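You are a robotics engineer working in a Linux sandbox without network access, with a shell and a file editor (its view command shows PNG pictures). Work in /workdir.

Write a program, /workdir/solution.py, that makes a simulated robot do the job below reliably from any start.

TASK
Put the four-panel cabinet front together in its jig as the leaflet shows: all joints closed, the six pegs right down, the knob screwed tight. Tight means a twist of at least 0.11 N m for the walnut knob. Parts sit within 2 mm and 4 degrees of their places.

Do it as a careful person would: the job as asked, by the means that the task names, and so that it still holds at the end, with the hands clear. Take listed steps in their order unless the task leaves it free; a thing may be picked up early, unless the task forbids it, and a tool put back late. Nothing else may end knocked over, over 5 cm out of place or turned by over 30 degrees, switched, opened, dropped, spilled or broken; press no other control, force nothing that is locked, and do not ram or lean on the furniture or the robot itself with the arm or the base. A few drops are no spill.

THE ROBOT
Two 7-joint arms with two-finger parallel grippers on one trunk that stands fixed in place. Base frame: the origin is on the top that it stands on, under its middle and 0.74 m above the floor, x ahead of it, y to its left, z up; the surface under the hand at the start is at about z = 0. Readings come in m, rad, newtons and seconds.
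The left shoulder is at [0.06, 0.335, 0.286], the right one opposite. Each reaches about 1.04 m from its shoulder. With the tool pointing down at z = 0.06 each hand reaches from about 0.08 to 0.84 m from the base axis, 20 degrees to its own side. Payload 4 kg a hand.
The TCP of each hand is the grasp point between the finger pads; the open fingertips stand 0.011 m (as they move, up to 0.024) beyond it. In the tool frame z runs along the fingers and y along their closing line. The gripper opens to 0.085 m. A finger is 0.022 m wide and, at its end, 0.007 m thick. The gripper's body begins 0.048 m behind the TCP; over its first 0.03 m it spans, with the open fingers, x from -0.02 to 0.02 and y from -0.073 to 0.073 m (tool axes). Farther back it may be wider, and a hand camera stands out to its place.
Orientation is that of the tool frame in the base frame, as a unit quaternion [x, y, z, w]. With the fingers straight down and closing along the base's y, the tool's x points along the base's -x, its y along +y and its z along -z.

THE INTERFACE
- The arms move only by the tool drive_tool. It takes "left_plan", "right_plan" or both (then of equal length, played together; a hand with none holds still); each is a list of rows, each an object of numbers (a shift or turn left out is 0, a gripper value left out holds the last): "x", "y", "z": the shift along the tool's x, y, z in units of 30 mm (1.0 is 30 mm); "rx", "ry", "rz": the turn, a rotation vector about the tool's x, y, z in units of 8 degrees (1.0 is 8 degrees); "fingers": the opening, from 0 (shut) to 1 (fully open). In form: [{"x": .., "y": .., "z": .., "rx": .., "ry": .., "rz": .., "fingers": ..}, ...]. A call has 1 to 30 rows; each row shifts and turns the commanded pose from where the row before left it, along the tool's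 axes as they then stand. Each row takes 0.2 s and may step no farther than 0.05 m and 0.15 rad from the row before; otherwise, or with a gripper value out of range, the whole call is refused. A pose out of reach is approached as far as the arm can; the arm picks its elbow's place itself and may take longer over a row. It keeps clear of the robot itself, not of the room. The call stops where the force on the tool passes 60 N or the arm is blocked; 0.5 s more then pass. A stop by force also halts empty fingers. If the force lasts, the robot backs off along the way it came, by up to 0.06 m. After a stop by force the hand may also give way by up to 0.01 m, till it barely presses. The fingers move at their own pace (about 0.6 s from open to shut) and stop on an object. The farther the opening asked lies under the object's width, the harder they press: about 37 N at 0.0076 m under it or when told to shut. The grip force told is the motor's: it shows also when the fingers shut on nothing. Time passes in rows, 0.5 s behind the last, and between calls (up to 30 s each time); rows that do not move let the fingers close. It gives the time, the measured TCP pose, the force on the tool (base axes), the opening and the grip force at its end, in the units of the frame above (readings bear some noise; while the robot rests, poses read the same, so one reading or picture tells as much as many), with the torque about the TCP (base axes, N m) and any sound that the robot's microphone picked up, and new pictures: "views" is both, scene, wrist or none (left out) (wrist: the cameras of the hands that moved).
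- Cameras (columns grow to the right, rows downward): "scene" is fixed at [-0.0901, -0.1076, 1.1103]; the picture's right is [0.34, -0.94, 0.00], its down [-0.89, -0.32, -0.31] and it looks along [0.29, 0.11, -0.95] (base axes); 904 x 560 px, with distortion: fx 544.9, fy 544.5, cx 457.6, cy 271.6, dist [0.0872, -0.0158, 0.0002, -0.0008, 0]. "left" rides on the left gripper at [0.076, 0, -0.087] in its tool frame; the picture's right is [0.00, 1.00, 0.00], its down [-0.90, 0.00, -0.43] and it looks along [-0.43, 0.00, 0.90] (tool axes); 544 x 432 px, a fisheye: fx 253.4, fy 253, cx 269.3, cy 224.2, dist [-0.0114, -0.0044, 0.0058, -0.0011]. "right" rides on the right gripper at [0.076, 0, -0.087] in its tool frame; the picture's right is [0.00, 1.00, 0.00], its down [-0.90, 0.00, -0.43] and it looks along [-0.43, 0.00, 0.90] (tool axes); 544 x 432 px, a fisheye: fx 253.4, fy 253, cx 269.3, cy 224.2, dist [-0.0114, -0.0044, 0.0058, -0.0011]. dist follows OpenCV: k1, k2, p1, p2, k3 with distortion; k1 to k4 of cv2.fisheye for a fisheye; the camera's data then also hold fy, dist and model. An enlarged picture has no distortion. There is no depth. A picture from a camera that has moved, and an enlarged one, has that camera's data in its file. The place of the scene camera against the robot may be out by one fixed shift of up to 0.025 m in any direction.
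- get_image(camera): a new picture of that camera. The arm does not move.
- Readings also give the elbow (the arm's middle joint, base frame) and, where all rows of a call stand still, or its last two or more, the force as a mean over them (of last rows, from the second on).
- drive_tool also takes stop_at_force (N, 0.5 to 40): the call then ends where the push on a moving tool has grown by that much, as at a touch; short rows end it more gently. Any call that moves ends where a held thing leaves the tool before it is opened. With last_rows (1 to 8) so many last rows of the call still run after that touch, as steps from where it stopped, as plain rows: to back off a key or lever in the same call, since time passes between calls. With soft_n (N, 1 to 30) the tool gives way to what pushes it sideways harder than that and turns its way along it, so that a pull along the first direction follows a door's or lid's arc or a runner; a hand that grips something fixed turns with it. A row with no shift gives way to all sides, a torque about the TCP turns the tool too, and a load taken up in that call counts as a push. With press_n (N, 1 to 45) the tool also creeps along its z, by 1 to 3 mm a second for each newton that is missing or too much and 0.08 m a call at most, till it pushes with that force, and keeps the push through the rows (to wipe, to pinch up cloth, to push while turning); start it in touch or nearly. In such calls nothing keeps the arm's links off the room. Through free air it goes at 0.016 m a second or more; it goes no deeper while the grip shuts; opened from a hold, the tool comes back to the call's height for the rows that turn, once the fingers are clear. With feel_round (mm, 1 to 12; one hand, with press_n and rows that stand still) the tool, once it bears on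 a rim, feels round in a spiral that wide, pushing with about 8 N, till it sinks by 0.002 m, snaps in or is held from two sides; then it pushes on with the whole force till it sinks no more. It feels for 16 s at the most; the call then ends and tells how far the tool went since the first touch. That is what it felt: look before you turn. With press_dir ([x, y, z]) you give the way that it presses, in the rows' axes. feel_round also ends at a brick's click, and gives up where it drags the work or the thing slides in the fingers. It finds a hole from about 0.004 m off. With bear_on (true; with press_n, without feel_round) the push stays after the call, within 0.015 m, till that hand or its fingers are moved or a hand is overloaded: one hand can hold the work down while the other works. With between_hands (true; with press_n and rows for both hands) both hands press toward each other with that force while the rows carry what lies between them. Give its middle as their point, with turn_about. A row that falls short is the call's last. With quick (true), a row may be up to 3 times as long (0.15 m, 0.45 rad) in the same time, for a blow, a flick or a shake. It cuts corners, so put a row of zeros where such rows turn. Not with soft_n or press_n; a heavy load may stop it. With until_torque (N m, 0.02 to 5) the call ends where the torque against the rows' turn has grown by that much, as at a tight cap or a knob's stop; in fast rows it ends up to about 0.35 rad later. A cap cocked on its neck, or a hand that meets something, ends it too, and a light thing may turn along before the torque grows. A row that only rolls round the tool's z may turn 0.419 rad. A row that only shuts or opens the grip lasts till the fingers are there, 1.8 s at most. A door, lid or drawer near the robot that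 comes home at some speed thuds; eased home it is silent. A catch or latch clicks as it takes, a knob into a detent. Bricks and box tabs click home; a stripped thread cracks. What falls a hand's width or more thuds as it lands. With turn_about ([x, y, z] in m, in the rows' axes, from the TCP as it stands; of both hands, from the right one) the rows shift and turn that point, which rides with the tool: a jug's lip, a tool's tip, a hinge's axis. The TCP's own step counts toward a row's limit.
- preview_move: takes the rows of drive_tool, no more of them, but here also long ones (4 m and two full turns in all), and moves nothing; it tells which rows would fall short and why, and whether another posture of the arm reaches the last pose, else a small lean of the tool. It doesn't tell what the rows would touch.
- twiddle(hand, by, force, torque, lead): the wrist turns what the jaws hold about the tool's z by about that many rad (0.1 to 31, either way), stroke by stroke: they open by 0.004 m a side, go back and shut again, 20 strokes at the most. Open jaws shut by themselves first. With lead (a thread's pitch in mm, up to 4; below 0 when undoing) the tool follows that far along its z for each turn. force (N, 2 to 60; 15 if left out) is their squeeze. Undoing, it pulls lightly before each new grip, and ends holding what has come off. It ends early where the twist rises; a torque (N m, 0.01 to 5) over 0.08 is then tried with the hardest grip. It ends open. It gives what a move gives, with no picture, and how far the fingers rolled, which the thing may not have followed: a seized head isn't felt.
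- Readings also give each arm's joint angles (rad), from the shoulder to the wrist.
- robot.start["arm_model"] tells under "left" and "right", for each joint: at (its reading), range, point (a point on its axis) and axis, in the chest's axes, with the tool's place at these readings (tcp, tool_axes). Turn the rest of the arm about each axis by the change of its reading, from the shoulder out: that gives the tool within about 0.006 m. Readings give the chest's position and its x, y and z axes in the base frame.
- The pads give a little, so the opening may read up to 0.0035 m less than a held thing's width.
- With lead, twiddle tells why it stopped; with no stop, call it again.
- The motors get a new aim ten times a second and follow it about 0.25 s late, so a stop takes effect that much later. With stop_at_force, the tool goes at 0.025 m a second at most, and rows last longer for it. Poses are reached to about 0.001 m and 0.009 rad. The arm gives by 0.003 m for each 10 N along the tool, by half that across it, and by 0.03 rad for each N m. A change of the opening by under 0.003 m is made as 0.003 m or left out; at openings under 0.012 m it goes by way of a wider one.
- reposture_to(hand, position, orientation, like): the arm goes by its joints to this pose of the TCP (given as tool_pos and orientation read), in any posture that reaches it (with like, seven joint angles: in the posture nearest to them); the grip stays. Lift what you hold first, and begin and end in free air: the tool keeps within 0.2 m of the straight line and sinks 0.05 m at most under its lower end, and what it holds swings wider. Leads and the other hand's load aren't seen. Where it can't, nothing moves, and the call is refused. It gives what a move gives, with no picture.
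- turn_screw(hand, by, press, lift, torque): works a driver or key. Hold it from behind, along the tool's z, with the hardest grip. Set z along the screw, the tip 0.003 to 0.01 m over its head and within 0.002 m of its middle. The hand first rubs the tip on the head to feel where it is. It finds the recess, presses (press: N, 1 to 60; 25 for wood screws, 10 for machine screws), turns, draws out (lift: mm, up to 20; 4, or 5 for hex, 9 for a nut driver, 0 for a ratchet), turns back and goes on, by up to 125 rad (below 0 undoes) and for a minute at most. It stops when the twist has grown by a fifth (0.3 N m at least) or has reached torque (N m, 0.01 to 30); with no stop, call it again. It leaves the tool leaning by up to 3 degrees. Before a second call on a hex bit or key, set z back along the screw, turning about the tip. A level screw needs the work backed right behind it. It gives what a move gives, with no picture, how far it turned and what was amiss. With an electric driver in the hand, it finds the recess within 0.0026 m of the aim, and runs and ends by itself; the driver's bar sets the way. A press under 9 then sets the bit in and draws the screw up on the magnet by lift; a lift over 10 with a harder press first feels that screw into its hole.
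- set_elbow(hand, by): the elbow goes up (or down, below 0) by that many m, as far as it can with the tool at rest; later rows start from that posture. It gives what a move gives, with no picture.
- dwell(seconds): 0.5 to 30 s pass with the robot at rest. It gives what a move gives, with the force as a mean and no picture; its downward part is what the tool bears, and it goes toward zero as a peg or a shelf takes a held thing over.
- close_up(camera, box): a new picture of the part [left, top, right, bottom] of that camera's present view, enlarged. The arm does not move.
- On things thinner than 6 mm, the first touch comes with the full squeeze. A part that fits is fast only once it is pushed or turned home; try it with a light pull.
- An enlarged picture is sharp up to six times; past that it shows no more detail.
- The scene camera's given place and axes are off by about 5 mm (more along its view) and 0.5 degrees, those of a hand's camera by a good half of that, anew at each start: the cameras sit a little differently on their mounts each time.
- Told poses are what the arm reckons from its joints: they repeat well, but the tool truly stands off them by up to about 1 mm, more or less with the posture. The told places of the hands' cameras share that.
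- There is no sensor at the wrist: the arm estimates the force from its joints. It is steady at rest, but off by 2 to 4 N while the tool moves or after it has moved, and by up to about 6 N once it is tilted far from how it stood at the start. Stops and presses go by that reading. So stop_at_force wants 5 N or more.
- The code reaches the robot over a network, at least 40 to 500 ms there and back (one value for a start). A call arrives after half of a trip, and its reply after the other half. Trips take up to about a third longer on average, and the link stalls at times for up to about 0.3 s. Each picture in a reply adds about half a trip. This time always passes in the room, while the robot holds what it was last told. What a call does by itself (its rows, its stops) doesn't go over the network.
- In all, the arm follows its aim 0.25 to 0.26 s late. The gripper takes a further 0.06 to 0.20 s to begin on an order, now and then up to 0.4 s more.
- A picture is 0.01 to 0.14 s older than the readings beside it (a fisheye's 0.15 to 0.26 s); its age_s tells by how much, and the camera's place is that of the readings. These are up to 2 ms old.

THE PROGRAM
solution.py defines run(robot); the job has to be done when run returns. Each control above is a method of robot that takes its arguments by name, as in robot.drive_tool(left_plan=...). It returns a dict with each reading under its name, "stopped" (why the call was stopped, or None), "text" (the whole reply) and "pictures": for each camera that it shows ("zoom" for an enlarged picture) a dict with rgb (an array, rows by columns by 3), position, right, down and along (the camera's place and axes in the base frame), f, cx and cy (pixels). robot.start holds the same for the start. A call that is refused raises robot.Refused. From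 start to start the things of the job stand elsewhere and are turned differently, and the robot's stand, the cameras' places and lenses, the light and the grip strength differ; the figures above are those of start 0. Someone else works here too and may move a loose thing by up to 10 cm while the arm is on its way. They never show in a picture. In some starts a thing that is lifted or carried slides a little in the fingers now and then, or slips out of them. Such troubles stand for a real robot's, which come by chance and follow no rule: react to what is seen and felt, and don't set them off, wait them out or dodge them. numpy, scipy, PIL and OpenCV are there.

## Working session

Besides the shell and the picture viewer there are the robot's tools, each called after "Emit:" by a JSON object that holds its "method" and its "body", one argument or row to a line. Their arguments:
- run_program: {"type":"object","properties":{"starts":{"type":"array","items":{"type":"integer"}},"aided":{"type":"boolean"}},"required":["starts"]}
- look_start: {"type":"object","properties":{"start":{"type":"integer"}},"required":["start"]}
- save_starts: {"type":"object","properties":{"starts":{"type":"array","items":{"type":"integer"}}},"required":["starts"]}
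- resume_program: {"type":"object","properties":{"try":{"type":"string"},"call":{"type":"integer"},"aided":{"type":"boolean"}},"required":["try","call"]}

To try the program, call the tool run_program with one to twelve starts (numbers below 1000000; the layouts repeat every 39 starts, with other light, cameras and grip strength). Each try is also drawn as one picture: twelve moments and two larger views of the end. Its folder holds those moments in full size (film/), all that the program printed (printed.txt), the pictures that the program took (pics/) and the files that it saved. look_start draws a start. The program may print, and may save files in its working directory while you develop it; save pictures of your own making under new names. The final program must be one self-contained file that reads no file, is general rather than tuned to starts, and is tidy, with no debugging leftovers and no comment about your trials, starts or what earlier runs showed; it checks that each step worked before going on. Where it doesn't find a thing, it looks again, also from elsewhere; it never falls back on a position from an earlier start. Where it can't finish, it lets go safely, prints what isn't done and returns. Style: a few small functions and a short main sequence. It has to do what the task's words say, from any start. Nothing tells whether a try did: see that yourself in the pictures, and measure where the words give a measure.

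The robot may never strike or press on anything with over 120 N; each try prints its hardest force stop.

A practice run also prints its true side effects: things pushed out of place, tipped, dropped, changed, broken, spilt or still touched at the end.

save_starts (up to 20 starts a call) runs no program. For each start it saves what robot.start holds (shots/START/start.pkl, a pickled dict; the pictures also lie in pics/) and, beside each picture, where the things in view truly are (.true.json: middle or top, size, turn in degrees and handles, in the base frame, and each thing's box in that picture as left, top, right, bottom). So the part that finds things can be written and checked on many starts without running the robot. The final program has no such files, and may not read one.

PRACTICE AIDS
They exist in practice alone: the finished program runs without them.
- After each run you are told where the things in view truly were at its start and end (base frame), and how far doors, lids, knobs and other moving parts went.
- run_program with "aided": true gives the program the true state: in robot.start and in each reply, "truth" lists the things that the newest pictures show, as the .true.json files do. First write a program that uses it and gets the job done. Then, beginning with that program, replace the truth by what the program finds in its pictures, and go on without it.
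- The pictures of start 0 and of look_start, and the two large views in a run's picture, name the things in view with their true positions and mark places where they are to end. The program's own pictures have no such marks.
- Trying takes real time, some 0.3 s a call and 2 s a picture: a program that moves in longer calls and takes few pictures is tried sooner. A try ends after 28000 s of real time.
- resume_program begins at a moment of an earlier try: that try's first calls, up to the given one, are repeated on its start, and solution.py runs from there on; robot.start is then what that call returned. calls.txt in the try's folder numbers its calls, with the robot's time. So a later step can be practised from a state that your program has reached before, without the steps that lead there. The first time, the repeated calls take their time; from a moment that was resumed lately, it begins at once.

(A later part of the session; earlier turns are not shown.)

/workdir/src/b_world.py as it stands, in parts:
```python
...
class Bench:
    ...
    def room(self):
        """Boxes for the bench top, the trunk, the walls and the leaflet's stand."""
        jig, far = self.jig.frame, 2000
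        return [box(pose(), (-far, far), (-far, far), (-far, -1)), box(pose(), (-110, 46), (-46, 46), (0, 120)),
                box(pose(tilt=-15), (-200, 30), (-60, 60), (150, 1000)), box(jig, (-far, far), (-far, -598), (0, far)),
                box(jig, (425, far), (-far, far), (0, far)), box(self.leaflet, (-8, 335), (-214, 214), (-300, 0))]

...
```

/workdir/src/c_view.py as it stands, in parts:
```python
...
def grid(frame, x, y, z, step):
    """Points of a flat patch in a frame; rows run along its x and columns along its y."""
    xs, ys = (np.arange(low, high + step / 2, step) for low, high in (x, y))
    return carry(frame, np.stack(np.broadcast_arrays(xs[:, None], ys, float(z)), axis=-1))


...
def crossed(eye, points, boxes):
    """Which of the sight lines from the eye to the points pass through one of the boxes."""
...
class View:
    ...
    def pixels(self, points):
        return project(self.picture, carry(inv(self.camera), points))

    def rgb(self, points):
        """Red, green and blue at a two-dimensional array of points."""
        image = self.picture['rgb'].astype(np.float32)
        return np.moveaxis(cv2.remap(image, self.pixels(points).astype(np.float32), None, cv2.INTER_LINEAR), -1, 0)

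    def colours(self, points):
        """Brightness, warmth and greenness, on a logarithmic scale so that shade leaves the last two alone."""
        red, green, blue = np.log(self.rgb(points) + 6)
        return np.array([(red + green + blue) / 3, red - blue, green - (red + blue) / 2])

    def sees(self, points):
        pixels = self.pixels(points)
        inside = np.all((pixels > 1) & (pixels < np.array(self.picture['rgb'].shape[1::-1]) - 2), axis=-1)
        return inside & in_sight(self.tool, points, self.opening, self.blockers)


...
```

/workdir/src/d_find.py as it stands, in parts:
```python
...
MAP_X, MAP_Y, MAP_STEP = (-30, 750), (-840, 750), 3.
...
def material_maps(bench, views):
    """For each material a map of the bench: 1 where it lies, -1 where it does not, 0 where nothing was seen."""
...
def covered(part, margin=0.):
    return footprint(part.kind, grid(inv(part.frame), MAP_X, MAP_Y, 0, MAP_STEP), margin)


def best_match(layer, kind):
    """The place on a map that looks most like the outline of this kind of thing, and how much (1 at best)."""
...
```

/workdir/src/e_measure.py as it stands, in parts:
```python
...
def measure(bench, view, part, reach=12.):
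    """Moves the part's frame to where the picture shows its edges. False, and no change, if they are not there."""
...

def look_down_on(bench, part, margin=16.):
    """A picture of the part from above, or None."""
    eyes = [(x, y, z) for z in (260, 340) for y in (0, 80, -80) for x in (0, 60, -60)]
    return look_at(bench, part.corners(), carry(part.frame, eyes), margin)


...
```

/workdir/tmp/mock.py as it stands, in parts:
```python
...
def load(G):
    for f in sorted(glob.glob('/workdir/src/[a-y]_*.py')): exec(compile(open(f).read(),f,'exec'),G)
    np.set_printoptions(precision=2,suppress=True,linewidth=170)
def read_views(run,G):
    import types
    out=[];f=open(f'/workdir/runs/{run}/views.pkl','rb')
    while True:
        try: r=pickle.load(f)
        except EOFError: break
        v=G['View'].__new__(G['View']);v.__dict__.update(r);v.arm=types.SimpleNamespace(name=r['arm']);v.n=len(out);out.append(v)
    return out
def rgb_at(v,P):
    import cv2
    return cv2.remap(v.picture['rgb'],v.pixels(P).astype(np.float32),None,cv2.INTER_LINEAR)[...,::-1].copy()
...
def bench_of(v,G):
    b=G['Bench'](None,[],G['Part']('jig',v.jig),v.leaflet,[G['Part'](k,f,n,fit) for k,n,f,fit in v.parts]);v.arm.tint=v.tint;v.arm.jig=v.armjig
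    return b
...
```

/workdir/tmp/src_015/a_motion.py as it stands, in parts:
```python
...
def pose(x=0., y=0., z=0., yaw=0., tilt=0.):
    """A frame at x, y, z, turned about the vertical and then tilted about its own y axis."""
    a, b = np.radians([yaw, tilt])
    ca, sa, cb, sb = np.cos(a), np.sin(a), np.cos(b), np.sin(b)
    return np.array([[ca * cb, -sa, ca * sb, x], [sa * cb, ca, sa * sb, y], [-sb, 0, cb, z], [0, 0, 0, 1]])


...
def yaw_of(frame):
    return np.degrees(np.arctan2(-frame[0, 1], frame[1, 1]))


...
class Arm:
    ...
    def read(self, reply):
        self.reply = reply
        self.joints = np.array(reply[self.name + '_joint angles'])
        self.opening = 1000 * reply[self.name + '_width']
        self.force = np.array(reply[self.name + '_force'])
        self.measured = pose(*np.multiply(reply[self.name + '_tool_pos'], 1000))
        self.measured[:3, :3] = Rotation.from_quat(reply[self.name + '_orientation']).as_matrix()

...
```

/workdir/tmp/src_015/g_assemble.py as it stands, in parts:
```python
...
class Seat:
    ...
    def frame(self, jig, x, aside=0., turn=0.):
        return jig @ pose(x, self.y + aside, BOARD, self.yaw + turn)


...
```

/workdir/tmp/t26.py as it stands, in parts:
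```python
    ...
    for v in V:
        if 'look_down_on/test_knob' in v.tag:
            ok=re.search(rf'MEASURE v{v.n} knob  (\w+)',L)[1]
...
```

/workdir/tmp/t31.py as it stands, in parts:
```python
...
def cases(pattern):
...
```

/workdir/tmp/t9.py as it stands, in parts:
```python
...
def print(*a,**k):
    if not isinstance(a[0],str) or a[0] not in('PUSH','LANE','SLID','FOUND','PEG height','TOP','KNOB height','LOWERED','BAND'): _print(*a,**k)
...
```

View /workdir/tmp/o.jpg

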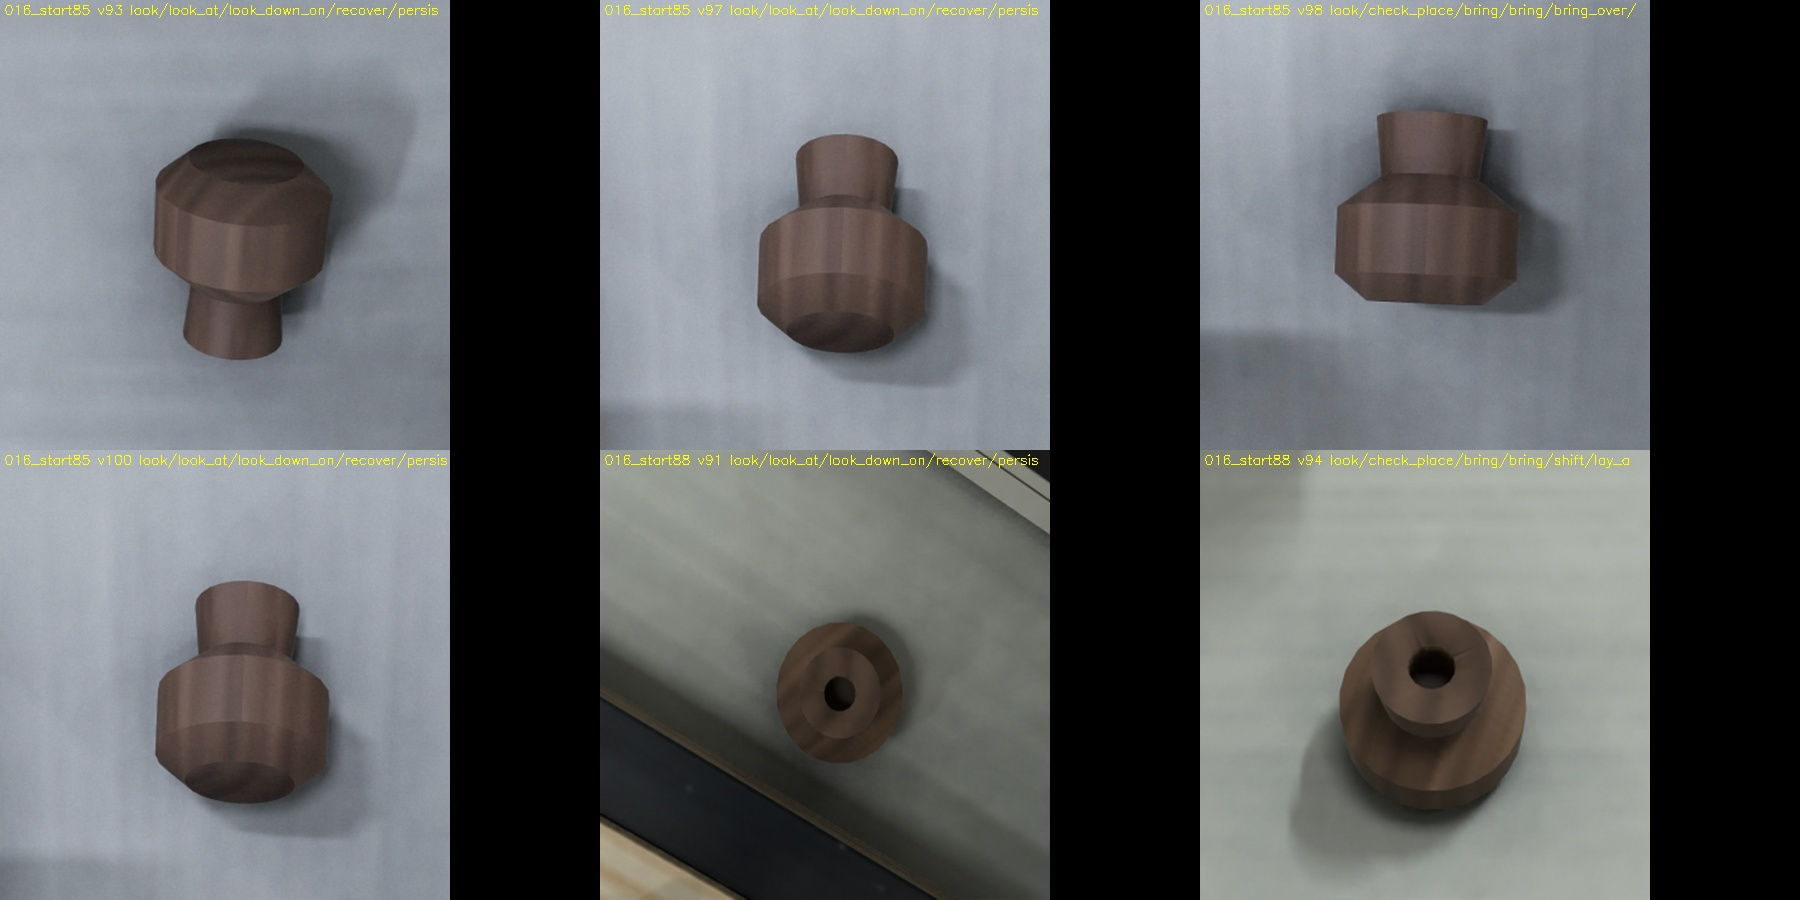

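```bash
cd /workdir; cat tmp/a.txt tmp/b.txt | grep -v 'peg True -> False' | grep -v '016_start43\|016_start49' | cut -c1-110 | head -50; cat > tmp/t32.py <<'E'
import sys;sys.path.insert(0,'tmp');from mock import *
load(globals())
ims=[]
for d in sorted(glob.glob('runs/01[56]_start*')):
    V=read_views(d[5:],globals())
    for v in V:
        if 'look_down_on' in v.tag and ('test_knob' in v.tag or 'recover' in v.tag):
            b=bench_of(v,globals());k=next(p for p in b.parts if 'knob' in p.kind)
            h,w=v.picture['rgb'].shape[:2]
            if norm(v.pixels(k.frame[:3,3]+[0,0,15])-[w/2,h/2])>90: continue
            u=next(u for u in V[v.n::-1] if u.picture.get('model')=='fisheye' and u.arm.name==v.arm.name)
            P=grid(pose(),MAP_X,MAP_Y,17,3);seen=u.sees(P)&~crossed(u.camera[:3,3],P,b.room()[1:]);c=u.colours(P);gl=u.rgb(P).max(0)>243
            white=np.median(c[:,seen&~gl&(c[0]>np.percentile(c[0,seen&~gl],70)-.4)],axis=1)
            points=grid(pose(*k.frame[:3,3]),(-35,35),(-35,35),15,.5)
            bright,warm,green=(cv2.GaussianBlur(l,(0,0),1.5) for l in v.colours(points)-white[:,None,None])
            m=(warm>.11)&(-green-.015-(bright+.1)/30>0)
            m=cv2.morphologyEx(m.astype(np.uint8),cv2.MORPH_CLOSE,np.ones((15,15)))
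            n,lab=cv2.connectedComponents(m);m=lab==1+np.argmax(np.bincount(lab.ravel(),minlength=2)[1:])
            dep=cv2.distanceTransform(m.astype(np.uint8),cv2.DIST_L2,5)
            head=points[dep>dep.max()-4].mean(0);foot=m&(norm(points-head,axis=-1)>16.5)
            im=rgb_at(v,points)//1;im[m^cv2.erode(m.astype(np.uint8),np.ones((3,3))).astype(bool)]=(0,255,0);im[foot]=(0,0,255)
            im=cv2.resize(im,(250,250));dv=head-points[foot].mean(0) if foot.any() else [0,0]
            cv2.putText(im,f'{d[-7:]} {v.n} r{dep.max()/2:.0f} f{foot.sum()/4:.0f} {np.degrees(np.arctan2(dv[1],dv[0])):.0f}',(2,12),0,.45,(0,255,255));ims.append(im)
while len(ims)%6: ims.append(ims[0]*0)
cv2.imwrite('tmp/o.jpg',np.vstack([np.hstack(ims[i:i+6]) for i in range(0,len(ims),6)]))
E
python3 tmp/t32.py
```

```text
016_start2 23 ['find_pegs', 'look_round'] peg True -> True off 0.4 1.2
207
016_start104 23 ['find_pegs', 'look_round'] peg True -> True off 0.9 0.6
016_start112 23 ['find_pegs', 'look_round'] peg True -> True off 34.7 33.7
016_start112 84 ['find_pegs', 'recover'] peg True -> True off 34.4 33.5
016_start112 90 ['find_pegs', 'recover'] peg True -> True off 34.9 34.0
016_start112 90 ['find_pegs', 'recover'] peg True -> True off 26.9 26.1
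016_start112 93 ['find_pegs', 'recover'] peg True -> True off 34.7 33.9
016_start112 99 ['find_pegs', 'recover'] peg True -> True off 35.0 34.1
016_start71 23 ['find_pegs', 'look_round'] peg True -> True off 35.2 34.3
016_start71 23 ['find_pegs', 'look_round'] peg True -> True off 0.4 0.9
016_start71 90 ['find_pegs', 'recover'] peg True -> True off 99 99
016_start71 93 ['find_pegs', 'recover'] peg True -> True off 99 99
016_start71 96 ['find_pegs', 'recover'] peg True -> True off 99 99
016_start71 96 ['find_pegs', 'recover'] peg True -> True off 99 99
016_start71 99 ['find_pegs', 'recover'] peg True -> True off 99 99
016_start71 102 ['find_pegs', 'recover'] peg True -> True off 99 99
016_start71 105 ['find_pegs', 'recover'] peg True -> True off 99 99
016_start71 108 ['find_pegs', 'recover'] peg True -> True off 99 99
016_start71 108 ['find_pegs', 'recover'] peg True -> True off 99 99
016_start71 111 ['find_pegs', 'recover'] peg True -> True off 99 99
016_start71 111 ['find_pegs', 'recover'] peg True -> True off 99 99
016_start71 111 ['find_pegs', 'recover'] peg True -> True off 99 99
016_start82 23 ['find_pegs', 'look_round'] peg True -> True off 35.9 35.0
016_start82 23 ['find_pegs', 'look_round'] peg True -> True off 0.1 0.9
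016_start82 72 ['find_pegs', 'recover'] peg True -> True off 1.0 0.1
016_start82 81 ['find_pegs', 'recover'] peg True -> True off 36.1 35.2
016_start82 81 ['find_pegs', 'recover'] peg True -> True off 60.4 59.6
016_start82 87 ['find_pegs', 'recover'] peg True -> True off 35.8 34.9
016_start85 23 ['find_pegs', 'look_round'] peg True -> True off 35.7 34.8
016_start88 23 ['find_pegs', 'look_round'] peg True -> True off 35.1 34.4
016_start88 23 ['find_pegs', 'look_round'] peg True -> True off 0.2 0.8
016_start88 23 ['find_pegs', 'look_round'] peg True -> True off 0.7 0.6
016_start93 23 ['find_pegs', 'look_round'] peg True -> True off 0.4 0.7
016_start93 23 ['find_pegs', 'look_round'] peg True -> True off 0.6 0.2
016_start97 23 ['find_pegs', 'look_round'] peg True -> True off 0.4 0.7
016_start97 51 ['look_at', 'look_down_on'] fallen stile False -> True off 0.3 8.7
662
```

View /workdir/tmp/o.jpg

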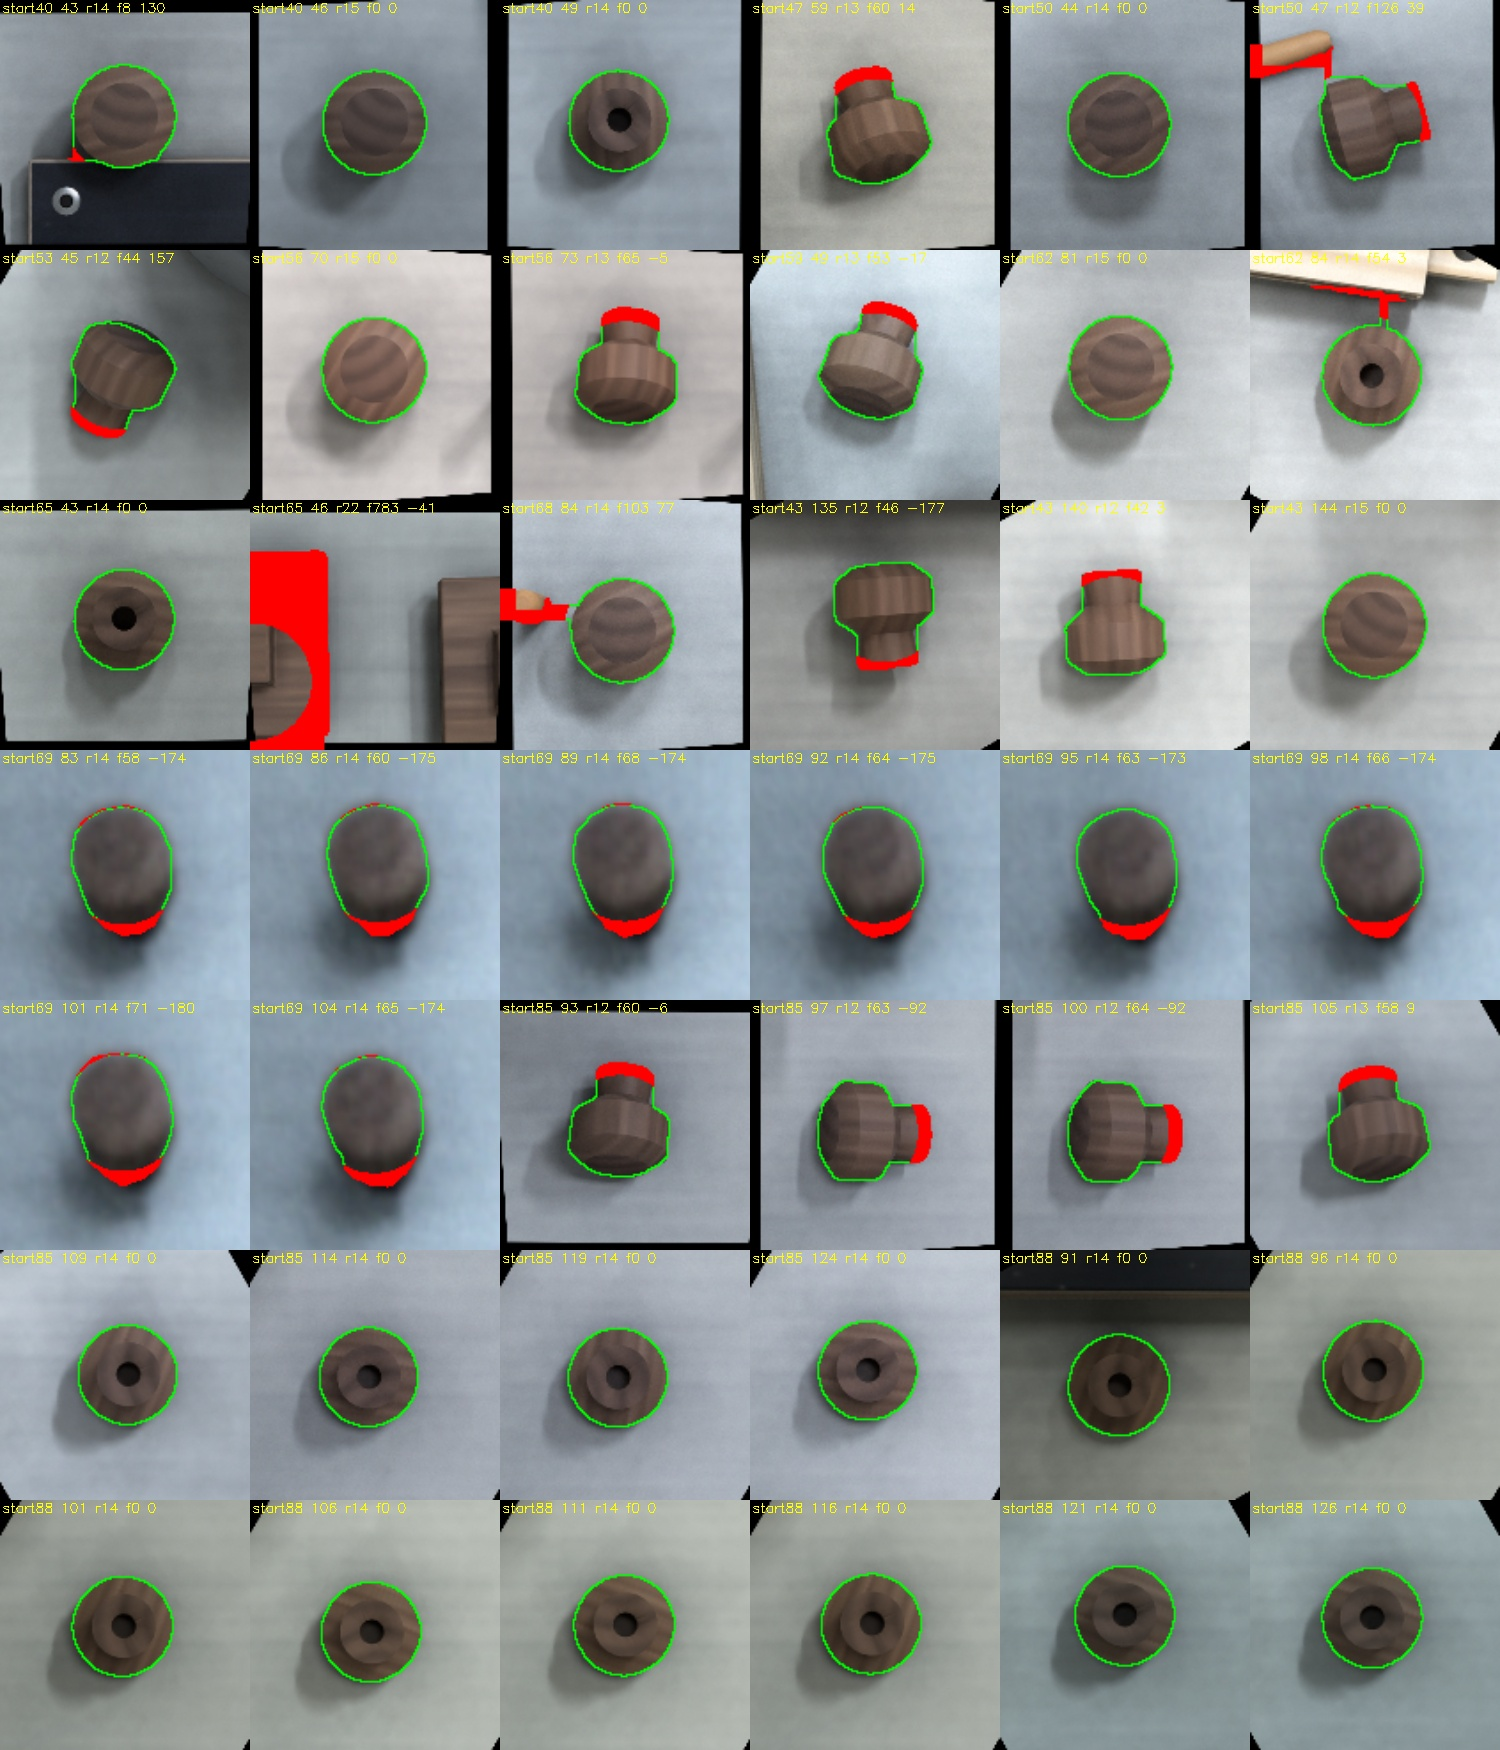

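```bash
cd /workdir; cat > tmp/t33.py <<'E'
import sys;sys.path.insert(0,'tmp');from mock import *
load(globals())
for d in sorted(glob.glob('runs/01[56]_start*')):
    V=read_views(d[5:],globals());out=[]
    for v in V[:-1]:
        w=V[v.n+1]
        if 'relocate' in v.tag and 'look_at' in v.tag and 'look_down_on' in w.tag:
            b=bench_of(w,globals());k=next(p for p in b.parts if 'knob' in p.kind)
            if norm(w.pixels(k.frame[:3,3]+[0,0,15])-np.array(w.picture['rgb'].shape[1::-1])/2)>90: continue
            m=material_maps(b,[v])['walnut'];m[~covered(k,25)]=-1
            (s1,f1),(s2,f2)=best_match(m,'knob'),best_match(m,'fallen knob')
            out.append(f'v{w.n} {s1:.2f} {s2:.2f} yaw {yaw_of(f2):.0f} off {norm(v.camera[:2,3]-k.frame[:2,3]):.0f}')
    print(d[9:],' | '.join(out[:5]))
E
cat > tmp/t34.py <<'E'
import sys;__name__='x';exec(open('tmp/t31.py').read())
R=[]
for d,v,b,part,was,f in cases('016_start*'):
    if part.kind!='peg' or 'find_pegs' not in v.tag: continue
    ok=measure(b,v,part)
    c=v.colours(grid(part.frame,(-2,2),(-2,2),41,1))[1].mean()-v.arm.tint
    R.append((d,v.n,ok,c))
import collections
for d in sorted({r[0] for r in R}): print(d,sorted(collections.Counter(round(float(r[3]),1) for r in R if r[0]==d and r[2]).items()),'failed',sorted(collections.Counter(round(float(r[3]),1) for r in R if r[0]==d and not r[2]).items()))
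E
python3 tmp/t33.py & python3 tmp/t34.py > tmp/a.txt; wait; cat tmp/a.txt
```

```text
start40 v43 0.98 0.92 yaw 180 off 3 | v46 0.97 0.91 yaw -90 off 4 | v49 0.98 0.88 yaw 180 off 64
start43 
start47 v59 0.91 0.94 yaw 0 off 30
start50 v44 0.96 0.89 yaw 180 off 10 | v47 0.88 0.87 yaw -90 off 10
start53 v45 0.89 0.93 yaw 180 off 109
start56 v70 0.97 0.91 yaw 180 off 13 | v73 0.93 0.96 yaw 0 off 42
start59 
start62 v81 0.96 0.91 yaw 180 off 5 | v84 0.92 0.85 yaw 0 off 39
start65 v43 0.98 0.90 yaw 180 off 51 | v46 0.53 0.59 yaw 90 off 603
start68 v84 0.94 0.88 yaw 180 off 18
start104 
start112 
start2 
start43 v135 0.81 0.88 yaw 60 off 337 | v140 0.90 0.95 yaw 0 off 9 | v144 0.96 0.90 yaw -90 off 13
start49 
start69 
start71 
start82 
start85 v93 0.90 0.94 yaw 0 off 57 | v97 0.89 0.92 yaw -90 off 48 | v100 0.90 0.92 yaw -90 off 5 | v105 0.90 0.93 yaw 0 off 6 | v109 0.92 0.87 yaw 180 off 52
start88 v91 0.97 0.93 yaw 180 off 161 | v96 0.94 0.88 yaw 180 off 3 | v101 0.98 0.88 yaw 90 off 3 | v106 0.93 0.87 yaw 180 off 3 | v111 0.95 0.87 yaw 180 off 3
start93 
start97 
016_start104 [(0.6, 6)] failed []
016_start112 [(0.2, 5), (0.6, 19), (0.7, 27)] failed [(-0.2, 3)]
016_start2 [(0.6, 6)] failed []
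016_start43 [(0.6, 3), (0.7, 3)] failed []
016_start49 [(0.0, 2), (0.1, 2), (0.2, 4), (0.7, 38)] failed [(-0.2, 7), (-0.1, 1)]
016_start69 [(0.6, 30)] failed [(-0.2, 8), (-0.1, 1), (-0.0, 13), (0.1, 2)]
016_start71 [(0.0, 3), (0.1, 2), (0.2, 6), (0.6, 13), (0.7, 17)] failed [(-0.2, 2), (-0.1, 7), (0.0, 4)]
016_start82 [(0.1, 2), (0.2, 2), (0.6, 16), (0.7, 22)] failed [(-0.2, 4), (-0.1, 2), (0.0, 4), (0.1, 2)]
016_start85 [(0.6, 5), (0.7, 1)] failed []
016_start88 [(0.7, 6)] failed []
016_start93 [(0.6, 5), (0.7, 1)] failed []
016_start97 [(0.6, 5), (0.7, 1)] failed []
```

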